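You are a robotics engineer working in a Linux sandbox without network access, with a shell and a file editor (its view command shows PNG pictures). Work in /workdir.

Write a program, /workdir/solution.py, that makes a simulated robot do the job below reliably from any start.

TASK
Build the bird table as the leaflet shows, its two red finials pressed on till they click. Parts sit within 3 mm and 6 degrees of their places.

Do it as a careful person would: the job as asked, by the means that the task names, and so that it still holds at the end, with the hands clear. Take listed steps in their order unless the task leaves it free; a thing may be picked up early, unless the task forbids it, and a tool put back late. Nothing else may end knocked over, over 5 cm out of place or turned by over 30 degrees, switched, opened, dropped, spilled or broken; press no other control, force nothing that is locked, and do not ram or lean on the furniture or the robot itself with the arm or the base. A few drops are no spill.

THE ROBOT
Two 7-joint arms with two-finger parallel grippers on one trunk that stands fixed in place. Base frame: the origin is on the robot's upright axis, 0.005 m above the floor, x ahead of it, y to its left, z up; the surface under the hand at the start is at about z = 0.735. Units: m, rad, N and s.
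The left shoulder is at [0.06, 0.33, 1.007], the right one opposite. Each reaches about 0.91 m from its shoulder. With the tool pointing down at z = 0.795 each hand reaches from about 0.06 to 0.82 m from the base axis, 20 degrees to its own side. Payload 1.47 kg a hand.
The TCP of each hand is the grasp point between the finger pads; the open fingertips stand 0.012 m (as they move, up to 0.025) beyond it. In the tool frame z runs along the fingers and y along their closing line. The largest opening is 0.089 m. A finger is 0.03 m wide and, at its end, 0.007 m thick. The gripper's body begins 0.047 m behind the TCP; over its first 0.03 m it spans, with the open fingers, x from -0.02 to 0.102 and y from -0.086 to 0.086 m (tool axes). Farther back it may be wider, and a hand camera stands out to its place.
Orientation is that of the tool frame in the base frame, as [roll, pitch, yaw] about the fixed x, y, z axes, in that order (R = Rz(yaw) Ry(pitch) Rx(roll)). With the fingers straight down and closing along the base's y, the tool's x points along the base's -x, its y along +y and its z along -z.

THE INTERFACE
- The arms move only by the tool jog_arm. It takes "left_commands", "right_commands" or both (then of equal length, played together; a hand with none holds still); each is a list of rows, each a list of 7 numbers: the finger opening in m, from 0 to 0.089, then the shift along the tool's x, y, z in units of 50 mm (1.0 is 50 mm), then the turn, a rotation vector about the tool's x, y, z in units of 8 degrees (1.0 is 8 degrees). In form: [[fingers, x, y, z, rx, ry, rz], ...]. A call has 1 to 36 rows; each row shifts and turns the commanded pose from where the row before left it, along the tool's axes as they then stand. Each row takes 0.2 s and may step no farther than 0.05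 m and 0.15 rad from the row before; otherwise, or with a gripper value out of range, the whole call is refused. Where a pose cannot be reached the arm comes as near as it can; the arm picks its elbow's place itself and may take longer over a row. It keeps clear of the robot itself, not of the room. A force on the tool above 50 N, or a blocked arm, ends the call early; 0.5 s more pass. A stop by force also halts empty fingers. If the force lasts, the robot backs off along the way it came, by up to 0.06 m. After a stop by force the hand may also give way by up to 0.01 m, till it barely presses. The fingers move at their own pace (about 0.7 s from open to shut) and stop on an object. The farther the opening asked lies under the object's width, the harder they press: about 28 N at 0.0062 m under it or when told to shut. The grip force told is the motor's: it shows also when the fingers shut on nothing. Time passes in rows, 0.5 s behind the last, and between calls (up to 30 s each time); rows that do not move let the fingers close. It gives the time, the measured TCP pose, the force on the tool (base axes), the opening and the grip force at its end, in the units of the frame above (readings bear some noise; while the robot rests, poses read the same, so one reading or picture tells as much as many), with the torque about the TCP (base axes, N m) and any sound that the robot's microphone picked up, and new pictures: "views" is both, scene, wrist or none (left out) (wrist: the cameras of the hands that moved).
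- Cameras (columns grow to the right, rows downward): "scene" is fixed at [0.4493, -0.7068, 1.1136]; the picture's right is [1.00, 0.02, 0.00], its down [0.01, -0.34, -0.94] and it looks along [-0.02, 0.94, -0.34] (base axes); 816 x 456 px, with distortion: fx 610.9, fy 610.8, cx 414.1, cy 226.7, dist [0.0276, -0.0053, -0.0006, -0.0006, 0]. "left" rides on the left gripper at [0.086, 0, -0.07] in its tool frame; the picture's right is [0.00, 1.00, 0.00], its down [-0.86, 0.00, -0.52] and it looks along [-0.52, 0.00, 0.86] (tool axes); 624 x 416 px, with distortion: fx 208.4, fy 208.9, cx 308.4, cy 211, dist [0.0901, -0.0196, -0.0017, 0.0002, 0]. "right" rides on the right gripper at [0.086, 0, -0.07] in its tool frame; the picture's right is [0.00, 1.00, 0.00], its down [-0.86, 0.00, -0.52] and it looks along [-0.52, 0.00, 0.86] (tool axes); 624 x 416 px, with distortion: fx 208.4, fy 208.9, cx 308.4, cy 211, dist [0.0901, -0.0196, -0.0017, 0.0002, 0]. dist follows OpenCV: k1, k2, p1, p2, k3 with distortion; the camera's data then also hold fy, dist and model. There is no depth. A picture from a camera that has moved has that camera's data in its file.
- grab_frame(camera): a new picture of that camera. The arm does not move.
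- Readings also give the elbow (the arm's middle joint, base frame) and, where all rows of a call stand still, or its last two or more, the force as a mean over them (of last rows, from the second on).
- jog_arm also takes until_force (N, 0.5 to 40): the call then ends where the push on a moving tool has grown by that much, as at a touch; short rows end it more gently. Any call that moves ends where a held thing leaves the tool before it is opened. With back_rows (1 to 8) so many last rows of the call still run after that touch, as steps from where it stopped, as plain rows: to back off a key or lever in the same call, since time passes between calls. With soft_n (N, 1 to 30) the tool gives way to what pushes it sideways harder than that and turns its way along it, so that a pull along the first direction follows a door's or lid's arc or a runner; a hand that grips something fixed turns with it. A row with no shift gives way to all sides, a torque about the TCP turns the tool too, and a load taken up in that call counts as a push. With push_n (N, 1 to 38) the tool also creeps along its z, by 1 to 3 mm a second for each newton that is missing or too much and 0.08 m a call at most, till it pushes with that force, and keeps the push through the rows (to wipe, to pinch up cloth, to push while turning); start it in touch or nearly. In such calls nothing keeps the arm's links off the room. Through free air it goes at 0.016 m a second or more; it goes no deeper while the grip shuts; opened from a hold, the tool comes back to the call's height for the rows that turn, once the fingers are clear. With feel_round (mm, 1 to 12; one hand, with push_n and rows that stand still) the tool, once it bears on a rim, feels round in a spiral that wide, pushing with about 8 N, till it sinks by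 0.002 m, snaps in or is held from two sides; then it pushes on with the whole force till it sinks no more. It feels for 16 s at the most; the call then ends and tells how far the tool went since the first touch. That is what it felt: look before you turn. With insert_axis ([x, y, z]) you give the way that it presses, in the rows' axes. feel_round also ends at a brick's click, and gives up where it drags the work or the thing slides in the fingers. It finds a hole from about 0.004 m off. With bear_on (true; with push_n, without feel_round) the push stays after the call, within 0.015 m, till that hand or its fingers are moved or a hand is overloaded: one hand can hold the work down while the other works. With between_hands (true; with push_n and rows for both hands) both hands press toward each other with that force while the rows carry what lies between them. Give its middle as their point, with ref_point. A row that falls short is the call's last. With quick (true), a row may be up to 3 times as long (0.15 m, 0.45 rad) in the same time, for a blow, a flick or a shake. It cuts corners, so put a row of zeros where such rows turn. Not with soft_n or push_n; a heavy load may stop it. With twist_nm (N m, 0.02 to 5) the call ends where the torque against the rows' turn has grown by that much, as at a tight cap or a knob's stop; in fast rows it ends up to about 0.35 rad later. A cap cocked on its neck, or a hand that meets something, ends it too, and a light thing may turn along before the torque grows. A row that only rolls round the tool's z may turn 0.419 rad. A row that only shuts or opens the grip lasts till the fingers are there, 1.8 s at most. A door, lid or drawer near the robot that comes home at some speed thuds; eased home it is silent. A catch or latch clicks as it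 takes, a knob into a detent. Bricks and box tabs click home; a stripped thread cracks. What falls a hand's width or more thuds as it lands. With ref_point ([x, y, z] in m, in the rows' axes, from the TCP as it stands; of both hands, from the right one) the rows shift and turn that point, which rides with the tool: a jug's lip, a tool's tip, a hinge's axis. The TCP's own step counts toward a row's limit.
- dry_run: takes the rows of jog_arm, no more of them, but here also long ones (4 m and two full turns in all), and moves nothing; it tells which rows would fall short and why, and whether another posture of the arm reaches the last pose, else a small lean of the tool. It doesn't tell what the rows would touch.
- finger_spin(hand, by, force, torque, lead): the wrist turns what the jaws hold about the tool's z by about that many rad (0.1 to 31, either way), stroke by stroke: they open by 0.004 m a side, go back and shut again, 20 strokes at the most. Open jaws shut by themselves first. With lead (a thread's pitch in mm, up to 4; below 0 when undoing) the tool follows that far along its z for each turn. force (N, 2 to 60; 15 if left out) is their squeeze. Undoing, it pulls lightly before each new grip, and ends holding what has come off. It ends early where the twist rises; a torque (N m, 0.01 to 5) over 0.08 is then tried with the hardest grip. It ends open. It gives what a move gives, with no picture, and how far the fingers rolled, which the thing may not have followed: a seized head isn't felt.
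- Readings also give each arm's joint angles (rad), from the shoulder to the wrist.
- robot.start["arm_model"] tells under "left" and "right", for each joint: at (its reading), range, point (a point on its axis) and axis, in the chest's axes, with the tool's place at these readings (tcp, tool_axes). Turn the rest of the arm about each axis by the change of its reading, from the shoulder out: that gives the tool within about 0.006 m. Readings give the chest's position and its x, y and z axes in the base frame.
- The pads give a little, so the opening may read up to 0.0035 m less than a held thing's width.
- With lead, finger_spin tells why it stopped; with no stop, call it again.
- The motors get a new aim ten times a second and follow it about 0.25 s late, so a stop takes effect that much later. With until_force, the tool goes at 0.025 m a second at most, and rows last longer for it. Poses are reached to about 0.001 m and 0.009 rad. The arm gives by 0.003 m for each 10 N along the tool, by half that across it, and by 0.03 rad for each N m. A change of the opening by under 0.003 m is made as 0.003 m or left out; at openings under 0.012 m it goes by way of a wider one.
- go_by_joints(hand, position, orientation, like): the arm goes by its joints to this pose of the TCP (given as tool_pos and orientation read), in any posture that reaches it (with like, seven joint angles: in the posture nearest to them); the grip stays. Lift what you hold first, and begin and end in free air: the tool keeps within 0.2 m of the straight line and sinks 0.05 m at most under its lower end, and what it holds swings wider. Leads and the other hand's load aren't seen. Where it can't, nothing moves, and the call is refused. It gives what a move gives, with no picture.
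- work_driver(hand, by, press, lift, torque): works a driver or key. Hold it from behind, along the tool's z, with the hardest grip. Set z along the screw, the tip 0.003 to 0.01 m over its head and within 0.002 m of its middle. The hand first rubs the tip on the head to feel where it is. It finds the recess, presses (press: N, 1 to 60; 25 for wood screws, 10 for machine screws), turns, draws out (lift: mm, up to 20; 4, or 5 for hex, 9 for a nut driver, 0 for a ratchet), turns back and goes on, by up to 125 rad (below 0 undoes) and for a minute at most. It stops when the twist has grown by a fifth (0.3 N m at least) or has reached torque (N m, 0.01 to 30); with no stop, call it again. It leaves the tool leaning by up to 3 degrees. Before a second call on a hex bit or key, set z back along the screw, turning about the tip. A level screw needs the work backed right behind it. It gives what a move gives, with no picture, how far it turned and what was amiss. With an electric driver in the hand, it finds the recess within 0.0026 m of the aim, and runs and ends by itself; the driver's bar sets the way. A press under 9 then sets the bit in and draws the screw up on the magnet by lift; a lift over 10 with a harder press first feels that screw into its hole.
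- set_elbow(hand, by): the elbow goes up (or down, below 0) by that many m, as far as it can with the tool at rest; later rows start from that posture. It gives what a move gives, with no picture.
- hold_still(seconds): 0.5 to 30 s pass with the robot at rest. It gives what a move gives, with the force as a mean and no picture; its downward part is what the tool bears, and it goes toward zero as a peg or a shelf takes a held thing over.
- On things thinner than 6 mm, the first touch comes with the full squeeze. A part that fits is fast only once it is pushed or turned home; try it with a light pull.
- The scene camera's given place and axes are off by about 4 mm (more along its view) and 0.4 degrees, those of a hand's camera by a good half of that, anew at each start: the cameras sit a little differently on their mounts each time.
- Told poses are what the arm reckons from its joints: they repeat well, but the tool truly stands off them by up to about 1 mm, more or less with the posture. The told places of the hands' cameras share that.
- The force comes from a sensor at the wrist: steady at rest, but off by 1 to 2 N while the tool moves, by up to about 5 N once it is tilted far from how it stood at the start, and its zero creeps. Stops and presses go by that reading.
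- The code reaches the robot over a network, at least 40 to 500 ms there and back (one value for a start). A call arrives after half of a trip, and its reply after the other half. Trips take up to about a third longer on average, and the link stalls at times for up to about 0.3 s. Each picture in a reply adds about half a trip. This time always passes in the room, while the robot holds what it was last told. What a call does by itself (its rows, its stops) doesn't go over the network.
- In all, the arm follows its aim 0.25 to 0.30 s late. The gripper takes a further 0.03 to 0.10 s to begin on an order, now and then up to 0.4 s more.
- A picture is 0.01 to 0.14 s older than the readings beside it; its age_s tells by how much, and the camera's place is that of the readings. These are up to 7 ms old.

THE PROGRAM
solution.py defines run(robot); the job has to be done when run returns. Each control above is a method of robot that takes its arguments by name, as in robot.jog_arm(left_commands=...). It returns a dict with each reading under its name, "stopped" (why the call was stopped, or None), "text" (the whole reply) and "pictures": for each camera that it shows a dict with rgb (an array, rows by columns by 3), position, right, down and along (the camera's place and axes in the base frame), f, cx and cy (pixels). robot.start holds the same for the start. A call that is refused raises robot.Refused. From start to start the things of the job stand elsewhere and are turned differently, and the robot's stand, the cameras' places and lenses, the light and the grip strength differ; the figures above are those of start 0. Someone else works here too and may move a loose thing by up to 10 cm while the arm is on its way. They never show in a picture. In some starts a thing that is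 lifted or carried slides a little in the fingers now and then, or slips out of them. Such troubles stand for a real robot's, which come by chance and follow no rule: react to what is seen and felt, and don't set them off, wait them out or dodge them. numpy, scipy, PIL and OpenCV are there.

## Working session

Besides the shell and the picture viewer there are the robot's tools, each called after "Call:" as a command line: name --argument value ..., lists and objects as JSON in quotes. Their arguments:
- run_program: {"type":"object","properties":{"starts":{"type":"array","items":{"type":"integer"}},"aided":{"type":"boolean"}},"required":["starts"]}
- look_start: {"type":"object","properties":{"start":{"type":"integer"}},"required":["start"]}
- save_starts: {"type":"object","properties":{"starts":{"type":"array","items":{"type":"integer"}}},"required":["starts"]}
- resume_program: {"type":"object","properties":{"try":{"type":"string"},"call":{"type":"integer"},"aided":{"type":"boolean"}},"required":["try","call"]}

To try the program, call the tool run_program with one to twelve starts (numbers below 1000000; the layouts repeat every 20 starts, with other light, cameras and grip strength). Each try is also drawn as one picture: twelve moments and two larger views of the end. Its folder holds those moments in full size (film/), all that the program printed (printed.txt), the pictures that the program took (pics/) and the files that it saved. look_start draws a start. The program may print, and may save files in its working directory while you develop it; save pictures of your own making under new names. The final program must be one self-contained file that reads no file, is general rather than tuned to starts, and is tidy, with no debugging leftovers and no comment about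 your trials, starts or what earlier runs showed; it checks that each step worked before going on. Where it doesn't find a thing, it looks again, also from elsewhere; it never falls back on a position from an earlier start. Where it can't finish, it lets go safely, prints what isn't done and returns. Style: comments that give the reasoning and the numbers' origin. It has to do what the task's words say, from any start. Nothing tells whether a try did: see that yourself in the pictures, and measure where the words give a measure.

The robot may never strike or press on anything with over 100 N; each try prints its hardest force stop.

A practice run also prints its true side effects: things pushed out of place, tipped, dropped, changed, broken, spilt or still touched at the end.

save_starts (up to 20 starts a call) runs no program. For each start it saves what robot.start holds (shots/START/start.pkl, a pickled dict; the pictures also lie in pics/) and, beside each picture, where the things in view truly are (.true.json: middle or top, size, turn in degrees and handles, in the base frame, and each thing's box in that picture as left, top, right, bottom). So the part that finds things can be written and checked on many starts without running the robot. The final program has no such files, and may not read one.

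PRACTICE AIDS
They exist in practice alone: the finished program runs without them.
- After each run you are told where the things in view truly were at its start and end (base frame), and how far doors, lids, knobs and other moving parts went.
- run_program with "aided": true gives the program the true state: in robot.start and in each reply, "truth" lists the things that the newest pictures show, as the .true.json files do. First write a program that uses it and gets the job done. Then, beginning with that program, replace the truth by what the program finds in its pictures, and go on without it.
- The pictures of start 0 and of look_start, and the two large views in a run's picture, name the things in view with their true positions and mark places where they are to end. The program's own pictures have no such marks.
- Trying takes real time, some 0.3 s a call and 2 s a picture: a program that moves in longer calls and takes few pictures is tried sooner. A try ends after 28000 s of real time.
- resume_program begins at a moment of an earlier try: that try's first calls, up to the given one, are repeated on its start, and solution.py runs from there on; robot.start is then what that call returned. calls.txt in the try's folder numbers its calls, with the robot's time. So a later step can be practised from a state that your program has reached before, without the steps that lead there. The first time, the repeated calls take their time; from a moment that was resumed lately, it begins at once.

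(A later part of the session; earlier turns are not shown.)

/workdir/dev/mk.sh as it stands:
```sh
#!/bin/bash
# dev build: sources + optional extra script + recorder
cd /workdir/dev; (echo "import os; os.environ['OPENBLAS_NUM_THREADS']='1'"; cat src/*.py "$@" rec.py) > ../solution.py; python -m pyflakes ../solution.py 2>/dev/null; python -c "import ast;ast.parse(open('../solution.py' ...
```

```bash
cd /workdir && cat dev/src/50_arm.py dev/src/60_bench.py
```

```text
# ----------------------------------------------------------------------------
# The arms
# ----------------------------------------------------------------------------

CLEAR_HEIGHT = 1.07  # 7 cm over the leaflet, the tallest thing on the table


class Setback(Exception):
    """A step did not work out; looking again and starting it anew may help."""


class Kinematics:
    """One arm's geometry, from the robot's own model of it."""

    def __init__(self, start, side):
        model, chest = start["arm_model"][side], np.array(start["chest position"])
        self.zero = np.array(model["at"])
        self.low, self.high = np.transpose(model["range"])
        self.points, self.axes = model["point"] + chest, unit(np.array(model["axis"]))
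        rotation = Rotation.from_euler("xyz", start[side + "_orientation"]).as_matrix()
        self.tool = pose(rotation, model["tcp"] + chest)
        self.shoulder = self.points[0]
        self.sense = np.sign(self.axes[0, 2])  # the arms mirror each other

    def chain(self, joints):
        """Tool poses, joint places and joint axes for rows of joint angles."""
        T = np.tile(np.eye(4), (len(joints), 1, 1))
        points, axes = np.zeros((2, len(joints), 7, 3))
        for i, angle in enumerate((joints - self.zero).T[..., None, None]):
            R = T[:, :3, :3]
            points[:, i], axes[:, i] = R @ self.points[i] + T[:, :3, 3], R @ self.axes[i]
            K = np.cross(np.eye(3), self.axes[i])
            T[:, :3, :3] = R @ (np.eye(3) + np.sin(angle) * K + (1 - np.cos(angle)) * (K @ K))
            T[:, :3, 3] = points[:, i] - T[:, :3, :3] @ self.points[i]
        return T @ self.tool, points, axes

    def bearing(self, position):
        offset = position - self.shoulder
        return np.arctan2(offset[..., 1], offset[..., 0])

    def rough_postures(self, targets):
        joints = np.tile([0, 0.3, 0, 1.7, 0, 1.14, 0], (len(targets), 1))  # elbow up, tool down
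        joints[:, 0] = self.sense * self.bearing(targets[:, :3, 3] - 0.2 * targets[:, :3, 2])
        roll = self.chain(joints)[0].transpose(0, 2, 1)[:, :3, :3] @ targets[:, :3, :3]
        joints[:, 6] = self.sense * np.arctan2(roll[:, 1, 0] - roll[:, 0, 1],
                                               roll[:, 0, 0] + roll[:, 1, 1])
        return joints

    def postures(self, targets, near=None):
        """Joint angles for tool poses (elbow up, or near given ones), and which are in reach."""
        joints = self.rough_postures(targets) if near is None else np.tile(near, (len(targets), 1))
        for round_ in range(24):
            # The spare joint is spent on keeping the three rolling joints near their middles.
            pull = np.array([0, 0, 1, 0, 0.1, 0, 0.01]) * (2e-4 if round_ < 18 else 0)
            joints = np.clip(joints, self.low, self.high)
            tools, points, axes = self.chain(joints)
            twist = Rotation.from_matrix(targets[:, :3, :3] @ tools[:, :3, :3].transpose(0, 2, 1))
            error = np.hstack([targets[:, :3, 3] - tools[:, :3, 3], 0.3 * twist.as_rotvec()])
            J = np.concatenate([np.cross(axes, tools[:, None, :3, 3] - points), 0.3 * axes], 2)
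            step = np.linalg.solve(J @ J.transpose(0, 2, 1) + np.diag(pull + 2e-4),
                                   J @ error[..., None] - (pull * joints)[..., None])[..., 0]
            joints = joints + step / np.maximum(1, np.abs(step).max(1, keepdims=True) / 0.4)
        # The arm is straight at an elbow reading of 0.4.
        return np.clip(joints, self.low, self.high), (norm(error) < 0.5 * MM) & (joints[:, 3] > 0.6)

    def strain(self, targets):
        """A cost for each pose, growing as the arm stretches or a joint nears its stop."""
        joints, good = self.postures(targets)
        room = np.minimum(joints - self.low, self.high - joints).min(1)
        good &= (joints[:, 3] > 0.8) & (room > 0.2) & (np.abs(joints[:, 2]) < 0.7)
        cost = 3 * np.maximum(1.15 - joints[:, 3], 0) + 3 * np.maximum(0.5 - room, 0)
        return np.where(good, cost, np.inf)


class Arm:
    """One arm's readings and its plain moves."""

    def __init__(self, rig, side):
        self.rig, self.side = rig, side
        self.kinematics = Kinematics(rig.robot.start, side)
        self.mount = np.zeros(6)
        self.read(rig.robot.start)
        self.aim, self.jaws = self.T, WIDE_OPEN  # what the arm was last told
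        self.held = None
        # It waits outside its own shoulder, higher than anything on the table.
        self.outward = np.sign(self.kinematics.shoulder[1])
        self.waiting_pose = pointing_down((0.33, 0.55 * self.outward, CLEAR_HEIGHT),
                                          -90 * DEG * self.outward)

    def read(self, reply):
        rotation = Rotation.from_euler("xyz", reply[self.side + "_orientation"]).as_matrix()
        self.T = pose(rotation, reply[self.side + "_tool_pos"])
        self.joints = np.array(reply[self.side + "_joint angles"])
        self.force = np.array(reply[self.side + "_wrist_force"])
        self.opening = reply[self.side + "_gripper_width"]

    def load_at(self, T):
        """The gripper and what it holds, as they would stand with the tool at T."""
        bodies = [Body(gripper_shape(round(self.opening / MM)), T)]
        return bodies + ([Body(self.held.shape, T @ self.held.T)] if self.held else [])

    def jog(self, rows, **options):
        rows = [[float(self.jaws), *map(float, row / spread(50, 8))] for row in rows]
        return self.rig.call("jog_arm", **{self.side + "_commands": rows}, **options)

    def swing(self, target, joints):
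        """Go by the joints, which also brings a drifted elbow back up."""
        reply = self.rig.call(
            "go_by_joints", hand=self.side, position=target[:3, 3].tolist(), like=joints.tolist(),
            orientation=Rotation.from_matrix(target[:3, :3]).as_euler("xyz").tolist())
        self.aim = self.T if reply["stopped"] else target
        if reply["stopped"]:
            raise Setback(f"the {self.side} arm was stopped on its way")

    def line(self, target, pace=25 * MM, touch=None):
        """Go straight, pace m a row. With touch (N), stop at a contact and tell if there was one."""
        start = self.aim
        way = step_between(start, target)
        count = int(min(max(norm(way[:3]) / pace, norm(way[3:]) / 0.1) + 1, 36))
        poses = stations(start, target, count)
        reply = self.jog([step_between(a, b) for a, b in zip(poses, poses[1:])],
                         **({"until_force": touch} if touch else {}))
        touched = bool(reply["stopped"])
        self.aim = target
        if touched:  # the robot then aims at the point of the line that the tool has got to
            gone = step_between(start, self.T)[:3] @ way[:3] / (way[:3] @ way[:3] + 1e-12)
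            self.aim = nudged(start, way * np.clip(gone, 0, 1))
        if np.any(np.abs(step_between(self.aim, self.T)) > spread(4, 1.5)) and not touch:
            self.aim = self.T
            raise Setback(f"the {self.side} arm fell short")
        return touched

    def set_jaws(self, opening):
        self.jaws = float(np.clip(opening, 0, WIDE_OPEN))
        self.jog([np.zeros(6)])


class Rig:
    """The robot: its two arms, its cameras and its microphone."""

    def __init__(self, robot):
        self.robot = robot
        self.arms = [Arm(self, "left"), Arm(self, "right")]
        self.mounts = {"scene": np.zeros(6), **{arm.side: arm.mount for arm in self.arms}}
        self.heard = ""

    def call(self, control, **arguments):
        try:
            reply = getattr(self.robot, control)(**arguments)
        except self.robot.Refused as refusal:
            raise Setback(f"{control} was refused: {refusal}") from refusal
        for arm in self.arms:
            if arm.side + "_tool_pos" in reply:
                arm.read(reply)
        self.heard += str(reply.get("heard") or "")
        return reply

    def view(self, camera):
        reply = self.call("grab_frame", camera=camera)
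        grippers = [arm.load_at(arm.T)[0] for arm in self.arms]
        return View(reply["pictures"][camera], self.mounts[camera],
                    {arm: arm.T for arm in self.arms}, grippers)


# ----------------------------------------------------------------------------
# The bench: what is on it, and moving about over it
# ----------------------------------------------------------------------------

TABLE_TOP = ((0.2, -0.7), (1.1, 0.95))  # all that the hands reach, and the leaflet behind it
CONVINCING = 0.45                       # support: real things get 0.5 to 0.9, chance under 0.4


class Missing(Setback):
    """A part is no longer where it was believed to be."""

    def __init__(self, body):
        super().__init__(f"a {body.shape.name} has moved")
        self.shape, self.near = body.shape, body.centre


class Bench:
    """Where everything is believed to be. built starts with the floor, which carries the rest."""

    def __init__(self, rig):
        self.rig = rig
        self.fixtures, self.loose, self.built = [], [], []
        self.table = 0.735  # as stated, until it has been measured

    @property
    def bodies(self):
        return self.fixtures + self.loose + self.built

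    @property
    def scenery(self):
        return self.bodies + [arm.held for arm in self.rig.arms if arm.held]

    @property
    def levels(self):
        """The table, the trays, and their rails, which are about as high as the floor."""
        return self.table + np.array([0, TRAY_HEIGHT, TRAY_HEIGHT + 6 * MM])

    def clearance(self, body, enough, bodies=None):
        gaps = [body.gap_to(other, enough) for other in (self.bodies if bodies is None else bodies)]
        return min([enough, body.corners[:, 2].min() - self.table] + gaps)

    # -- moving ---------------------------------------------------------------

    def is_clear(self, arm, poses, margin):
        return all(self.clearance(body, margin) >= margin for T in poses for body in arm.load_at(T))

    def drawn_in(self, arm, T, margin, near=None):
        """T, brought towards the shoulder till it is in reach and clear; None if it never is."""
        inward = unit((arm.kinematics.shoulder - T[:3, 3]) * (1, 1, 0))
        poses = np.array([shift(inward * way) @ T for way in np.arange(0, 0.25, 0.015)])
        joints, good = arm.kinematics.postures(poses, near)
        return next(((T, q) for T, q in zip(poses[good], joints[good])
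                     if self.is_clear(arm, [T], margin)), None)

    def travel(self, arm, target):
        """Go up, across and down to target, no higher than needed: a part may slip and fall."""
        if target is not arm.waiting_pose:
            for other in self.rig.arms:
                if other is not arm:
                    self.park(other)
        for rise in (0, 0.025, 0.05, 0.08, 0.12, 0.16, 0.21, 0.27):
            height = min(arm.aim[2, 3], target[2, 3]) + rise
            ends = [self.drawn_in(arm, shift(Z * max(height - T[2, 3], 0)) @ T, 18 * MM, near)
                    for T, near in ((arm.aim, arm.joints), (target, None))]
            if not all(ends):
                continue
            (up, first), (over, last) = ends
            if (self.is_clear(arm, arm.kinematics.chain(np.linspace(first, last, 30))[0], 18 * MM)
                    and self.is_clear(arm, stations(arm.aim, up, 6)[1:], 3 * MM)
                    and self.is_clear(arm, stations(target, over, 6)[1:], 3 * MM)):
                if not np.allclose(up, arm.aim):
                    arm.line(up)
                arm.swing(over, last)
                if not np.allclose(over, target):
                    arm.line(target)
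                return
        raise Setback(f"the {arm.side} arm has no clear way")

    def park(self, arm):
        if not np.allclose(arm.aim, arm.waiting_pose):
            self.travel(arm, arm.waiting_pose)

    # -- looking --------------------------------------------------------------

    def look_from(self, arm, poses):
        views = []
        for T in poses:
            stand = self.drawn_in(arm, T, 25 * MM)
            if stand:
                self.travel(arm, stand[0])
                if arm.jaws < WIDE_OPEN and not arm.held:
                    arm.set_jaws(WIDE_OPEN)
                views.append(self.rig.view(arm.side))
        return views

    def look_over_table(self):
        views = []
        for arm, spots in zip(self.rig.arms, [(0.25, 0.55), (0.0, -0.25)]):
            views += self.look_from(arm, [
                pointing_down((0.52, y, CLEAR_HEIGHT), -90 * DEG * arm.outward, 10 * DEG)
                for y in spots])
        return views

    def look_round(self, point):
        """Four close views of a point. Their two slants also tell how the camera is mounted."""
        arm = min(self.rig.arms, key=lambda arm: norm(arm.kinematics.shoulder - point))
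        bearing = arm.kinematics.bearing(point)
        return self.look_from(arm, [
            pointing_down(point, bearing - yaw * DEG * arm.outward, pitch * DEG) @ shift(-0.21 * Z)
            for yaw, pitch in [(135, 35), (45, -15), (-45, -15), (-135, 35)]])

    def calibrate(self, views, reach):
        """Fit everything known together with the cameras' mounts."""
        fit(views, [resting(body) for body in self.bodies], self.bodies, reach, True)
        self.table = np.mean([body.T[2, 3] for body in self.built[:1] + self.fixtures[:2]])

    def find_large(self, views, shape, levels, patch=TABLE_TOP):
        agreement, body = next(search(views, shape, patch, [pose()], levels, self.bodies, 6), (0, None))
        log("found", round(agreement, 2), body and desc(body))  # dev
        if agreement < 0.3:  # the cameras are not calibrated yet, and parts hide the trays' edges
            raise Setback(f"the {shape.name} is nowhere to be seen")
        return body

    def find_parts(self, views, shape, count, patch, rests):
        """Add up to count loose parts of this shape, and tell how many are still missing."""
        for agreement, body in itertools.islice(
                search(views, shape, patch, rests, self.levels, self.bodies), count):
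            log("found", round(agreement, 2), desc(body))  # dev
            if agreement > CONVINCING:
                self.loose.append(body)
                count -= 1
        return count

    def survey(self):
        """Find the large things from high up, then the parts from close to the trays."""
        self.fixtures, self.loose, self.built = [], [], []
        wide = [self.rig.view(camera) for camera in self.rig.mounts] + self.look_over_table()
        self.built.append(self.find_large(wide, FLOOR, self.table + np.arange(-8, 17, 8) * MM))
        self.calibrate(wide, 4)
        behind = ((self.built[0].centre[0] + 0.15, TABLE_TOP[0][1]), TABLE_TOP[1])
        for shape, patch in ((BARE_TRAY, TABLE_TOP), (BARE_TRAY, TABLE_TOP), (LEAFLET, behind)):
            self.fixtures.append(self.find_large(wide, shape, [self.table], patch))
        trays = sorted(self.fixtures[:2], key=lambda tray: tray.centre[1])
        close = [view for tray in trays for view in self.look_round(tray.centre)]
        self.calibrate(wide + close, 8)

        # Large parts go first, since a small one's outline may be found within theirs.
        patch = patch_round([tray.centre for tray in trays], 0.28)
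        for step in sorted(STEPS, key=lambda step: -step[0].shape.radius):
            shape = step[0].shape
            rests = shape.rests[:2 if shape is FINIAL else 1]
            self.find_parts(wide[:1] + close, shape, len(step), patch, rests)
        self.calibrate(wide + close, 3)
        self.fixtures[:2] = [
            max((Body(shape, tray.T @ twin) for shape in TRAYS for twin in BARE_TRAY.twins),
                key=lambda body: support(close, body, self.loose)[0]) for tray in trays]
        for tray in trays: log([round(float(support(close, Body(shape, tray.T @ twin), self.loose)[0]), 2) for shape in TRAYS for twin in BARE_TRAY.twins])  # dev
        log("table", self.table, {k: m / spread(1, 1) for k, m in self.rig.mounts.items()})  # dev

    def recover(self, shape, near):
        """Find a part that is not where it was: first round that place, then all over the table."""
        views = self.look_round(np.r_[near[:2], self.table]) + [self.rig.view("scene")]
        if self.find_parts(views, shape, 1, patch_round(near, 0.2), shape.rests):
            views += self.look_over_table()
            for body in self.fixtures[:2] + self.built[:1]:
                views += self.look_round(body.centre)
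            if self.find_parts(views, shape, 1, TABLE_TOP, shape.rests):
                raise Setback(f"a {shape.name} is nowhere to be seen")

    # -- keeping up to date ---------------------------------------------------

    def confirm(self, view, part):
        """Check that a part and its neighbours are still there, and refine their places."""
        for body in sorted(self.loose, key=lambda body: body is not part):
            if body.gap_to(part, 0.1) == 0.1 or support([view], body, self.bodies)[1] < 0.4:
                continue
            # One view tells the height of a long part by its size, but not that of a small one.
            doubt = 0.02 if body.shape.is_round else 0.2
            fit([view], [Freedom([body], spread((2, 2, doubt), (doubt, doubt, 3)))], self.bodies, 4)
            agreement = support([view], body, self.bodies)[0]
            if body is part or agreement < 0.5: log("  confirm", round(agreement, 2), desc(body))  # dev
            if body is part or agreement < CONVINCING:
                # A long part that was slid along itself still fits fairly, so look for better.
                others = [other for other in self.bodies if other is not body]
                rest, level = turn_onto(body.T[2, :3], Z), body.corners[:, 2].min()
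                rival = next(search([view], body.shape, patch_round(body.centre, 0.12), [rest],
                                    [level], others), (0, body))
                shifted = (rival[0] > max(agreement + 0.05, CONVINCING)
                           and body.shape.apart(body.T, rival[1].T) > 3 * MM)
                if shifted or agreement < (0.4 if body is part else 0.2):
                    log("  rival", round(rival[0], 2), desc(rival[1]))  # dev
                    self.loose.remove(body)
                    raise Missing(body)

    def follow_floor(self, view):
        """Refine the place of all that is built; the floor slides a little under the work."""
        freedom = Freedom(self.built, spread((3, 3, 0.1), (0.03, 0.03, 2)))
        fit([view], [freedom], self.scenery, 6)
        log("  floor", freedom.step / spread(1, 1), np.array(support([view], self.built[0], self.scenery)))  # dev

    def locate(self, place, view):
        """Where a part has to go, going by the very parts that take it."""
        self.follow_floor(view)
        goal = Body(place.shape, self.built[0].T @ place.T)
        mates = [body for body in self.built
                 if body.shape is place.mate and body.gap_to(goal, 2 * MM) < 2 * MM]
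        copies = [Body(mate.shape, mate.T) for mate in mates]
        freedom = Freedom(copies, spread((1, 1, 0.2), (0.1, 0.1, 0.5)), shift(goal.centre))
        fit([view], [freedom], copies + [body for body in self.scenery if body not in mates], 3)
        log("  mates", len(mates), freedom.step / spread(1, 1))  # dev
        return copies[0].T @ inverse(mates[0].T) @ goal.T
```

```bash
cd /workdir && cat dev/src/70_plan.py dev/src/80_build.py dev/rec.py; cat dev/off.py dev/lg.sh dev/pics.py dev/ed.py
```

```text
# ----------------------------------------------------------------------------
# Choosing a hand and a grip
# ----------------------------------------------------------------------------

# Where a hold's point may lie on the 30 mm pad: so far off its middle, and from its tip.
# The spots near the corners let a slanted hand take a low part.
PAD_SPOTS = np.array([(0, 12), (0, 8), (0, 5.5), (0, 3.5), (7, 8), (-7, 8),
                      (9.5, 5.5), (-9.5, 5.5), (11.5, 3.5), (-11.5, 3.5)])
MOST_LEAN = 62 * DEG  # beyond it the wrist would be on the table
RELAY_COST = 3.0

# One carry: the tool is at start @ grip when it takes the part, at goal @ grip when it lets go.
Carry = collections.namedtuple("Carry", "cost arm part grip width opening start goal")


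@functools.lru_cache(maxsize=None)
def grips_of(shape):
    """Tool poses in the part's frame for each hold, slant and pad spot; their widths and costs."""
    grips = []
    for (point, axis, width, cost), slant in itertools.product(HOLDS[shape], range(0, 360, 15)):
        frame = shift(np.multiply(point, MM)) @ turn_onto(Y, axis) @ turn(Y * slant * DEG)
        grips += [(frame @ shift((aside * MM, 0, deep * MM - fingertip(width * MM))),
                   width * MM, cost + 5 / deep + abs(aside) / 50) for aside, deep in PAD_SPOTS]
    return [np.array(column) for column in zip(*grips)]


class Stance:
    """What each grip would cost one arm, for a part at one pose or any that looks the same."""

    def __init__(self, bench, arm, part, T):
        self.bench, self.arm, self.part = bench, arm, part
        self.obstacles = [body for body in bench.bodies if body is not part] + [Body(part.shape, T)]
        self.grips, self.widths, self.own_costs = grips_of(part.shape)
        self.poses = T @ np.array(part.shape.twins)
        self.openings = {}
        tools = self.poses @ self.grips[:, None]
        lean = np.arccos(np.clip(-tools[..., 2, 2], -1, 1))
        usable = lean < MOST_LEAN
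        for width in set(self.widths):  # no bit of the hand may be as low as the part's underside
            corners, these = gripper_shape(round(width / MM)).corners, self.widths == width
            lowest = (tools[these, :, 2, :3] @ corners.T).min(-1) + tools[these, :, 2, 3]
            usable[these] &= lowest > self.obstacles[-1].corners[:, 2].min() + 1.2 * MM
        # The pad spots lie so close together that the first one tells the reach for all.
        asked = usable.reshape(-1, len(PAD_SPOTS), len(self.poses)).any(1)
        strain = np.full(asked.shape, np.inf)
        if asked.any():
            strain[asked] = arm.kinematics.strain(shift(Z * 0.015) @ tools[::len(PAD_SPOTS)][asked])
        self.costs = np.where(usable, (lean / (30 * DEG)) ** 2, np.inf)
        self.costs += np.repeat(strain, len(PAD_SPOTS), 0)

    def confirm(self, grip):
        """Add the cost of crowding to a grip's best pose. It is slow, so it is done on demand."""
        key = grip, self.costs[grip].argmin()
        if key in self.openings:
            return True
        tool = self.poses[key[1]] @ self.grips[grip]
        for slack, extra in ((10, 0), (4, 1.5)):  # mm wider than the part
            opening = round(self.widths[grip] / MM + slack)
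            self.openings[key] = opening * MM
            rooms = (self.bench.clearance(Body(gripper_shape(opening), tool @ shift(-Z * back)),
                                          4 * MM, self.obstacles) for back in (0, 0.02, 0.04))
            room = next(rooms)
            if room > 1.2 * MM and min(rooms) > 1.2 * MM:
                self.costs[key] += extra + (4 - room / MM) / 4
                return False
        self.costs[key] = np.inf
        return False


def best_carry(start, goal):
    """The cheapest grip that suits two stances, or None."""
    while True:
        costs = start.costs.min(1) + goal.costs.min(1) + start.own_costs
        grip = costs.argmin()
        if costs[grip] == np.inf:
            return None
        if start.confirm(grip) and goal.confirm(grip):
            first, last = start.costs[grip].argmin(), goal.costs[grip].argmin()
            opening = min(start.openings[grip, first], goal.openings[grip, last])
            return Carry(costs[grip], start.arm, start.part, start.grips[grip], start.widths[grip],
                         opening, start.poses[first], goal.poses[last])


def cheapest(carries):
    return min(filter(None, carries), key=lambda carry: carry.cost, default=None)


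def free_spots(bench, part, rest):
    """Poses in which a part could be put down, those that both arms reach best first."""
    shape = part.shape
    others = [body for body in bench.bodies if body is not part]
    # The table's own edges are not known, but it does extend between the things on it.
    walls = ConvexHull(np.vstack([body.corners[:, :2] for body in bench.fixtures])).equations
    grid = np.mgrid[0.36:0.75:0.03, -0.3:0.4:0.03].reshape(2, -1).T
    reach = np.max([norm(grid - arm.kinematics.shoulder[:2]) for arm in bench.rig.arms], 0)
    lying = rest @ shift(-shape.centre)
    lying[2, 3] -= moved(lying, shape.skin)[:, 2].min()
    yaws = np.arange(0, max(shape.yaw_period(rest[2, :3]) - 0.1, 0.1), 30 * DEG)
    for spot, yaw in itertools.product(grid[np.argsort(reach)], yaws):
        body = Body(shape, shift(np.r_[spot, bench.table]) @ turn(Z * yaw) @ lying)
        feet = np.c_[body.corners[:, :2], np.full(len(shape.corners), bench.table + 5 * MM)]
        if any(tray.distance(feet).max() < -4 * MM for tray in bench.fixtures[:2]):
            body.T[2, 3] += TRAY_HEIGHT
        # Raised a little, it must be as far from all else as from what it would stand on.
        if (feet[:, :2] @ walls[:, :2].T + walls[:, 2]).max() < -0.02 and all(
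                bench.clearance(Body(shape, shift(Z * rise) @ body.T), rise, others) > rise - 2 * MM
                for rise in (4 * MM, 20 * MM)):
            yield body.T


def plan(bench, place):
    """The next carry towards filling a place, and whether it ends there.

    If no hand can both take the part and set it in, or if it lies too awkwardly, it is first
    put down where, and turned how, the second carry becomes easy.
    """
    arms, goal = bench.rig.arms, bench.built[0].T @ place.T
    parts = [body for body in bench.loose if body.shape is place.shape]
    starts = {(part, arm): Stance(bench, arm, part, part.T) for part in parts for arm in arms}
    goals = {(part, arm): Stance(bench, arm, part, goal) for part in parts for arm in arms}
    direct = cheapest(best_carry(starts[key], goals[key]) for key in starts)
    if direct and direct.cost < RELAY_COST + 2:
        return direct, True
    easiest = cheapest(best_carry(stance, stance) for stance in starts.values())
    if not easiest:
        raise Setback(f"no hand can get at a {place.shape.name}")
    part, options = easiest.part, [direct]
    for rest in part.shape.rests:
        if rest[2, 2] < 1 and not part.shape.same_way_up(part.T[2, :3], rest[2, :3]):
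            continue
        for T in itertools.islice(free_spots(bench, part, rest), 36):
            stops = {arm: Stance(bench, arm, part, T) for arm in arms}
            first = cheapest(best_carry(starts[part, arm], stops[arm]) for arm in arms)
            second = first and cheapest(best_carry(stops[arm], goals[part, arm]) for arm in arms)
            if second:
                options.append(first._replace(cost=(first.cost + second.cost) / 1.5 + RELAY_COST))
                if len(options) % 12 == 0:
                    break
    best = cheapest(options)
    if not best:
        raise Setback(f"no way was found to bring a {place.shape.name} to its place")
    return best, best is direct


# ----------------------------------------------------------------------------
# Building
# ----------------------------------------------------------------------------

HOVER = 0.055  # the fingers wait so far back, which clears even a post's tenon
GENTLE = 3.0   # N; above the sensor's error in motion, and too little to turn a part in the grip
SEATED = 2 * MM
TAPS = 16
GOLDEN_ANGLE = 137.5 * DEG


class Builder:
    def __init__(self, robot):
        self.rig = Rig(robot)
        self.bench = Bench(self.rig)

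    # -- taking and letting go --------------------------------------------------

    def take(self, carry):
        arm, part, bench = carry.arm, carry.part, self.bench
        part.T = carry.start
        arm.set_jaws(carry.opening)
        bench.travel(arm, part.T @ carry.grip @ shift(-Z * HOVER))
        bench.confirm(self.rig.view(arm.side), part)
        hover = arm.aim
        try:
            arm.line(part.T @ carry.grip @ shift(-Z * 0.045))
            arm.line(part.T @ carry.grip, pace=4 * MM, touch=GENTLE)
            if norm(step_between(arm.T, part.T @ carry.grip)[:3]) > 2.5 * MM:
                log("  touched on the way down", step_between(arm.T, part.T @ carry.grip) / spread(1, 1), arm.force)  # dev
                raise Setback(f"the fingers met something by the {part.shape.name}")
            bench.confirm(self.rig.view(arm.side), part)
            arm.set_jaws(carry.width - 8 * MM)
            log("  gripped", round((arm.opening - carry.width) / MM, 1), step_between(arm.T, part.T @ carry.grip) / spread(1, 1), arm.force)  # dev
            if not self.grips(carry):
                raise Setback(f"the fingers missed the {part.shape.name}")
        except Setback:
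            arm.set_jaws(carry.opening)
            arm.line(hover)
            raise
        # Closing has centred the part between the pads and squared it up with them.
        left_over = step_between(arm.T, part.T @ carry.grip) * (1, 0, 1, 0, 1, 0)
        bench.loose.remove(part)
        arm.held = Body(part.shape, nudged(pose(), left_over) @ inverse(carry.grip), arm)
        arm.line(shift(Z * 0.03) @ arm.aim, pace=10 * MM)
        self.look_at_load(carry)

    @staticmethod
    def grips(carry):
        return -3.5 * MM < carry.arm.opening - carry.width < 2 * MM

    def look_at_load(self, carry):
        """Take a picture and find how the part sits in the fingers, as it may have slid."""
        arm, held = carry.arm, carry.arm.held
        view = self.rig.view(arm.side)
        if not self.grips(carry):
            log("  LOST", arm.opening)  # dev
            arm.held = None
            raise Missing(Body(held.shape, arm.T @ held.T))
        pads = shift(Z * (fingertip(carry.width) - 8 * MM))

        def fitted(slide, swing, doubt, reach):
            body = Body(held.shape, pads @ shift(slide) @ turn(Y * swing) @ inverse(pads) @ held.T, arm)
            fit([view], [Freedom([body], doubt, pads)], [], reach)
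            return support([view], body, [])[0], body.T

        agreement, T = fitted(0, 0, spread((0.2, 0.3, 0.02), 0.3), 3)
        rel = lambda T: step_between(pads, T @ inverse(held.T) @ pads) / spread(1, 1)  # dev
        slid = max((fitted(np.array([x, 0, z]) * MM, swing * DEG, spread((3, 0.3, 3), (0.3, 5, 0.3)), 6)
                    for x, z, swing in [(0, 0, 0), (0, 5, 0), (0, -5, 0), (5, 0, 0), (-5, 0, 0), (0, 0, 6), (0, 0, -6)]),
                   key=lambda pair: pair[0])
        log("  in hand", round(agreement, 2), rel(T), "loose", round(slid[0], 2), rel(slid[1]), round(arm.opening / MM, 1))  # dev
        if slid[0] > agreement + 0.08:
            log("  SLID")  # dev
            T = slid[1]
        held.T = T
        return view

    def let_go(self, carry):
        """Open, draw back, and return the part where it was left."""
        arm = carry.arm
        part = Body(arm.held.shape, arm.T @ arm.held.T)
        arm.held = None
        self.bench.loose.append(part)
        arm.set_jaws(carry.opening)
        arm.line(arm.aim @ shift(-Z * HOVER), pace=12 * MM)
        return part

    # -- setting down -----------------------------------------------------------

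    def put_aside(self, carry, goal):
        arm = carry.arm
        self.bench.travel(arm, shift(Z * 0.025) @ goal @ inverse(arm.held.T))
        self.look_at_load(carry)
        arm.line(shift(Z * 5 * MM) @ goal @ inverse(arm.held.T), pace=5 * MM, touch=GENTLE)
        arm.line(shift(-Z * 8 * MM) @ arm.aim, pace=1.5 * MM, touch=2)
        self.let_go(carry)

    def set_in(self, carry, place, twin):
        """Bring the held part over its place and lower it till it is seated.

        The fits are as close as the arm's own scatter, so a part may land on a rim. Rubbing
        about there would turn it in the grip; it is lifted and tapped down again instead, in a
        widening spiral round the spot where the chamfers let it in deepest.
        """
        arm, bench = carry.arm, self.bench
        seated = SEATED + (3 * MM if place.shape is FINIAL else 0)  # its catch is left to the press

        def tool_for(aside, above):
            return goal @ shift(np.r_[aside, place.depth + above]) @ twin @ inverse(arm.held.T)

        def offset():
            return (inverse(goal) @ arm.T @ arm.held.T @ inverse(twin))[:3, 3]

        def lower_to(height, pace, force):
            return arm.line(shift(goal[:3, 2] * (height - offset()[2])) @ arm.aim, pace, force)

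        goal = bench.built[0].T @ place.T
        deepest = Z * (place.depth + 0.01)
        bench.travel(arm, tool_for((0, 0), 0.025))
        goal = bench.locate(place, self.look_at_load(carry))
        for tap in range(TAPS):
            if tap % 4 == 0:
                arm.line(tool_for((0, 0), 6 * MM), pace=10 * MM)
                goal = bench.locate(place, self.look_at_load(carry))
            # The camera is surest along the pads' closing line, so the spiral is narrow that way.
            across = unit((inverse(goal) @ arm.T)[:2, 1])
            angle = tap * GOLDEN_ANGLE
            spiral = np.cos(angle) * across[::-1] * (1, -1) + 0.6 * np.sin(angle) * across
            arm.line(tool_for(deepest[:2] + 0.5 * MM * np.sqrt(tap) * spiral, 2.5 * MM))
            stuck = lower_to(place.depth - 4 * MM, 0.8 * MM, GENTLE)
            if stuck: log("  rim", tap, offset() / MM - Z * place.depth / MM)  # dev
            if not stuck or offset()[2] < place.depth - 0.7 * MM:
                lower_to(-6 * MM, 1.3 * MM, 2 * GENTLE)
                log("  push", tap, offset() / MM, arm.force)  # dev
            if offset()[2] < seated:
                log("  TAPS", place.shape.name, tap + 1, round(offset()[2] / MM, 1))  # dev
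                return
            if offset()[2] < deepest[2] - 0.3 * MM:
                deepest = offset()
        arm.line(tool_for((0, 0), 0.025), pace=10 * MM)
        raise Setback(f"the {place.shape.name} does not go in")

    def sits_right(self, arm, place, part):
        view = self.rig.view(arm.side)
        self.bench.follow_floor(view)
        part.T = goal = self.bench.built[0].T @ place.T
        fit([view], [Freedom([part], spread((0.5, 0.5, 0.1), (0.1, 0.1, 0.5)))], self.bench.bodies, 4)
        agreement = support([view], part, self.bench.bodies)[0]
        log("  sits", round(agreement, 2), round(place.shape.apart(part.T, goal) / MM, 1), (moved(inverse(goal), part.centre) - part.shape.centre) / MM)  # dev
        return agreement > 0.35 and place.shape.apart(part.T, goal) < 3 * MM

    def press_home(self, finial):
        """Press on a finial's ball with the shut fingertips till it clicks."""
        bench = self.bench
        centre, radius = FINIAL.knobs[0]
        options = [(pitch, pointing_down(moved(finial.T, centre), yaw * DEG, pitch * DEG)
                    @ shift(-Z * (radius + fingertip(0))))
                   for pitch in range(-30, 31, 10) for yaw in range(0, 360, 20)]
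        pitches, tools = map(np.array, zip(*options))
        free = [bench.clearance(Body(gripper_shape(0), shift(Z * 0.02) @ T), 0.015) == 0.015 for T in tools]
        costs = np.array([np.where(free, (pitches / 12) ** 2, np.inf)
                          + arm.kinematics.strain(shift(Z * 0.015) @ tools) for arm in self.rig.arms])
        hand, best = np.unravel_index(costs.argmin(), costs.shape)
        arm = self.rig.arms[hand]
        arm.set_jaws(0)
        bench.travel(arm, shift(Z * 0.025) @ tools[best])
        arm.line(shift(Z * 4 * MM) @ tools[best])
        self.rig.heard = ""
        for force in (3, 10, 16, 22, 28, 34, 40):
            arm.line(shift(-Z * 0.03) @ tools[best], pace=1.5 * MM, touch=force)
            log("  press", pitches[best], force, round((arm.T[2, 3] - tools[best][2, 3]) / MM, 1), arm.force, self.rig.heard)  # dev
            if "snap" in self.rig.heard or "click" in self.rig.heard:
                break
        arm.line(shift(Z * 0.04) @ tools[best])
        arm.set_jaws(0.03)
        return arm

    # -- the job ------------------------------------------------------------------

    def fill(self, place):
        bench = self.bench
        while True:
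            carry, final = plan(bench, place)
            log("PLAN", place.shape.name, carry.arm.side, final, round(carry.cost, 1), [int(np.degrees(np.arccos(np.clip(-(T @ carry.grip)[2, 2], -1, 1)))) for T in (carry.start, carry.goal)], carry.grip[:3, 3] / MM)  # dev
            self.take(carry)
            if final:
                break
            self.put_aside(carry, carry.goal)
        try:
            self.set_in(carry, place, inverse(bench.built[0].T @ place.T) @ carry.goal)
        except Setback:
            if carry.arm.held:
                self.put_aside(carry, carry.start)
            raise
        part = self.let_go(carry)
        arm = self.press_home(part) if place.shape is FINIAL else carry.arm
        if not self.sits_right(arm, place, part):
            log("NOT SITTING")  # dev
        bench.loose.remove(part)
        bench.built.append(Body(place.shape, bench.built[0].T @ place.T))

    def build(self):
        bench = self.bench
        if not bench.built:  # dev
            bench.survey()
        dump(bench, "bench")  # dev
        todo = [place for step in STEPS
                for place in sorted(step, key=lambda place: -(bench.built[0].T @ place.T)[0, 3])]
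        todo = [p for p in todo if not any(b.shape is p.shape and norm((b.T - bench.built[0].T @ p.T)[:3, 3]) < 0.005 for b in bench.built)]  # dev
        for place in todo:
            for _ in range(4):
                try:
                    self.fill(place)
                    break
                except Missing as missing:
                    log("SETBACK", missing)  # dev
                    bench.recover(missing.shape, missing.near)
                except Setback as setback:
                    log("SETBACK", setback)  # dev
            else:
                dump(bench, "stuck")  # dev
                print("not done:", place.shape.name)
                break
            dump(bench, f"bench{len(bench.built) - 1}")  # dev
        for arm in self.rig.arms:
            bench.park(arm)


def run(robot):
    Builder(robot).build()
# ---- dev recorder -----------------------------------------------------------
import pickle as _pk, time as _tm, traceback as _tb
np.set_printoptions(precision=2,suppress=True,linewidth=200)
_LOG=None; _REC=None
def log(*a):
    print(f'[{_REC.n if _REC else 0}]',*a,file=_LOG,flush=True)
def desc(b): return f"{b.shape.name} {b.centre/MM} {Rotation.from_matrix(b.T[:3,:3]).as_euler('xyz',degrees=True)}"
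def dump(bench,name):
    _pk.dump(dict(table=bench.table,mounts=bench.rig.mounts,n=_REC.n,aims=[(a.aim,a.jaws) for a in bench.rig.arms],**{k:[(b.shape.name,b.T) for b in getattr(bench,k)] for k in('fixtures','loose','built')}),open(f'{name}.pkl','wb'))
class _Rec:
    def __init__(s,robot):
        s.r=robot; s.start=robot.start; s.Refused=robot.Refused; s.f=open('rec.pkl','wb'); s.n=0; s.put('start',{},robot.start); s.t=0
    def put(s,name,k,o):
        if isinstance(o,dict):
            o=dict(o); o['pictures']={c:{a:b for a,b in p.items() if a!='rgb'} for c,p in o.get('pictures',{}).items()}
        _pk.dump((name,k,o),s.f); s.f.flush()
    def __getattr__(s,name):
        def f(**k):
            s.n+=1; t=_tm.time()
            try: o=getattr(s.r,name)(**k)
            except s.Refused as e: s.put(name,k,str(e)); log('REFUSED',name,e); raise
            s.t+=_tm.time()-t
            s.put(name,k,o)
            if o.get('heard'): log('HEARD',o['heard'])
            if o.get('stopped') and 'until_force' not in k: log('STOPPED',o['stopped'])
            return o
        return f
_run=run
def run(robot):
    global _LOG,_REC
    _LOG=open('log.txt','w'); _REC=_Rec(robot); t=_tm.time()
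    try: _run(_REC)
    except Exception as e: log(_tb.format_exc()); print('EXC',repr(e))
    finally: log('wall',round(_tm.time()-t),'in calls',round(_REC.t),'cpu',round(_tm.process_time()))
# offline helpers: load sources, replay recordings
import glob,os,pickle,time,sys,json
for _f in sorted(glob.glob('/workdir/dev/src/*.py')): exec(compile(open(_f).read(),_f,'exec'))
from util import save,sheet,label
np.set_printoptions(precision=2,suppress=True,linewidth=200)
def log(*a): print(*a)
def records(d):
    d=glob.glob('/workdir/runs/'+d)[0]; out=[]
    with open(d+'/rec.pkl','rb') as f:
        while True:
            try: out.append(pickle.load(f))
            except EOFError: break
    files={c:sorted(glob.glob(f'{d}/pics/*_{c}.png'),key=lambda p:int(os.path.basename(p).split('_')[0])) for c in('scene','left','right')}
    for n,k,o in out:
        if isinstance(o,dict):
            for c,p in o['pictures'].items(): p['file']=files[c].pop(0) if files[c] else None
    return out
def withrgb(o):
    o=dict(o); o['pictures']={c:{**p,'rgb':cv2.imread(p['file'])[:,:,::-1].copy()} for c,p in o['pictures'].items()}; return o
class Fake:
    class Refused(Exception): pass
    def __init__(s,recs): s.recs=recs; s.start=withrgb(recs[0][2]); s.n=0
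def allviews(d):
    R=records(d); rig=Rig(Fake(R)); V=[]
    for i,(n,k,o) in enumerate(R):
        if not isinstance(o,dict): continue
        for a in rig.arms:
            if a.side+'_tool_pos' in o: a.read(o)
        for c in o['pictures']:
            rig.robot.grab_frame=lambda camera: withrgb(o); v=rig.view(c); v.cam=c; v.n=i; V.append(v)
    return R,rig,V
def draw(v,bodies,k=2,others=None):
    im=cv2.resize(v.rgb,None,fx=k,fy=k,interpolation=cv2.INTER_CUBIC)
    for b in bodies:
        t=Trace(v,b,bodies if others is None else others,3)
        if not len(t): continue
        e,w=t.match(0,1)
        for p,x in zip(t.pixels,w): cv2.circle(im,tuple(np.round(((p+.5)*k-.5)*16).astype(int).tolist()),12,(0,255,0) if x>0.4 else (255,0,255),-1,cv2.LINE_AA,4)
    return im
def desc(b): return f"{b.shape.name} {b.centre/MM} {Rotation.from_matrix(b.T[:3,:3]).as_euler('xyz',degrees=True)}"
def loadscene(d):
    R,rig,V=allviews('00[67]_start'+str(d))
    B,m,sl=pickle.load(open(f'/workdir/tmp/scene{d}.pkl','rb'))
    for k in m: rig.mounts[k][:]=m[k]
    for v,s in zip(V,sl): v.slack[:]=s
    S={s.name:s for s in globals().values() if isinstance(s,Shape)}; S.setdefault('tray',Shape("tray","grey",[Z]).block(329.6,299.6,11.3))
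    return R,rig,V,[Body(S[n],T) for n,T in B]
def loadbench(d,name='bench'):
    R=records(d); rig=Rig(Fake(R)); b=Bench(rig); D=pickle.load(open(glob.glob(f'/workdir/runs/{d}/{name}.pkl')[0],'rb'))
    S={s.name:s for s in list(globals().values())+TRAYS if isinstance(s,Shape)}
    for k in D['mounts']: rig.mounts[k][:]=D['mounts'][k]
    for k in('fixtures','loose','built'): setattr(b,k,[Body(S[n],T) for n,T in D[k]])
    b.table=D['table']; return b
def runviews(d,name='bench'):
    R,rig,V=allviews(d); b=loadbench(d,name)
    for k in rig.mounts: rig.mounts[k][:]=b.rig.mounts[k]
    return R,b,{v.n:v for v in V if v.n}
def crop(v,b,r=45,k=5,others=(),over=True):
    u,w=np.rint(v.project(moved(b.seen_at(v),b.shape.centre))).astype(int)
    im=draw(v,[b] if over else [],k,list(others)); im=cv2.copyMakeBorder(im,r*k,r*k,r*k,r*k,0)
    return im[max(w,0)*k:(max(w,0)+2*r)*k,max(u,0)*k:(max(u,0)+2*r)*k]
class Replay(Fake):
    def __getattr__(s,name):
        def f(**k):
            s.n+=1; n,kk,o=s.recs[s.n]; assert n==name,(s.n,n,name); return withrgb(o)
        return f
def dump(*a): pass
#!/bin/bash
# lg.sh run from to
awk -F'[][]' -v a=$2 -v b=$3 '$2>=a && $2<=b' /workdir/runs/$1/log.txt | tr -s ' ' | sed 's/\[ /[/g; s/ \]/]/g' | cut -c1-170
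# pics.py run from to [scale] : sheet of the program's pictures, and the calls
from off import *
d,a,b=sys.argv[1],int(sys.argv[2]),int(sys.argv[3]); sc=float(sys.argv[4]) if len(sys.argv)>4 else 0.8
R=records(d); ims=[]; rig=Rig(Fake(R))
for i,(n,k,o) in enumerate(R):
    if not a<=i<=b: continue
    if not isinstance(o,dict): print(i,n,k,o); continue
    for c,p in o['pictures'].items(): ims.append(label(cv2.imread(p['file'])[:,:,::-1],i))
    if n!='grab_frame' and len(sys.argv)<6:
        s=k.get('hand') or ('left' if 'left_commands' in k else 'right')
        print(i,n[:3],s[0],o['clock'],np.array(o[s+'_tool_pos'])/MM,np.degrees(o[s+'_orientation']).round(),o[s+'_wrist_force'],round(o[s+'_gripper_width']/MM,1),o[s+'_finger_force'],(o['stopped'] or '')[:60])
save('a',sheet(ims[:12],2 if sc>0.9 else 3,sc))
def sub(p,a,b):
    s=open('/workdir/dev/src/'+p).read(); assert s.count(a)==1,(p,a,s.count(a)); open('/workdir/dev/src/'+p,'w').write(s.replace(a,b))
def between(p,a,b,new):
    s=open('/workdir/dev/src/'+p).read(); i=s.index(a); j=s.index(b,i+1) if b else len(s); open('/workdir/dev/src/'+p,'w').write(s[:i]+new+s[j:])
```

```bash
cd /workdir && dev/mk.sh; ls runs/012_start62 runs/012_start62/film | head -40; for r in 60 62 63 64 65 66 67 68 69 70 71 72; do echo "== $r: $(grep -c TAPS runs/012_start$r/log.txt) placed; taps: $(grep TAPS runs/012_start$r/log.txt | sed 's/.*TAPS //' | awk '{printf "%s%s:%s ", substr($1,1,2), "", $(NF-1)}')"; done
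```

```text
runs/012_start62:
bench.pkl
bench1.pkl
bench10.pkl
bench11.pkl
bench12.pkl
bench13.pkl
bench14.pkl
bench15.pkl
bench2.pkl
bench3.pkl
bench4.pkl
bench5.pkl
bench6.pkl
bench7.pkl
bench8.pkl
bench9.pkl
calls.txt
film
film.png
log.txt
pics
printed.txt
rec.pkl
solution.py
stuck.pkl

runs/012_start62/film:
00_0s.png
01_16s.png
02_49s.png
03_107s.png
04_132s.png
05_168s.png
06_211s.png
07_264s.png
08_329s.png
09_430s.png
10_531s.png
11_642s.png
== 60: 1 placed; taps: sh:1 
== 62: 15 placed; taps: sh:3 sh:3 lo:1 lo:1 ap:1 se:1 po:1 po:1 po:1 po:2 wa:1 wa:1 ga:1 ga:1 ri:1 
== 63: 19 placed; taps: sh:1 sh:1 lo:1 lo:1 ap:1 se:1 po:1 po:1 po:1 po:1 wa:1 wa:1 ga:1 ga:1 ri:1 ro:1 ro:1 ri:1 fi:1 
== 64: 17 placed; taps: sh:1 sh:3 lo:1 lo:1 ap:5 se:1 po:1 po:1 po:1 po:1 wa:1 wa:1 ga:1 ga:1 ri:4 ro:1 ro:1 
== 65: 1 placed; taps: sh:1 
== 66: 18 placed; taps: sh:1 sh:1 lo:3 lo:2 ap:1 se:1 po:2 po:1 po:1 po:1 wa:1 wa:1 ga:1 ga:1 ri:7 ro:1 ro:1 ri:1 
== 67: 14 placed; taps: sh:8 sh:6 lo:2 lo:1 ap:2 se:1 po:1 po:1 po:1 po:1 wa:1 wa:1 ga:1 ga:1 
== 68: 1 placed; taps: sh:3 
== 69: 13 placed; taps: sh:1 sh:3 lo:3 lo:1 ap:1 se:1 po:1 po:1 po:1 po:1 wa:1 wa:1 ga:1 
== 70: 18 placed; taps: sh:4 sh:1 lo:1 lo:1 ap:3 se:1 po:1 po:1 po:1 po:1 wa:1 wa:1 ga:1 ga:1 ri:9 ro:1 ro:1 ri:1 
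== 71: 5 placed; taps: sh:3 sh:1 lo:3 lo:1 ap:1 
== 72: 14 placed; taps: sh:1 sh:1 lo:1 lo:1 ap:4 se:1 po:1 po:1 po:1 po:1 wa:1 wa:1 ga:1 ga:1 
```

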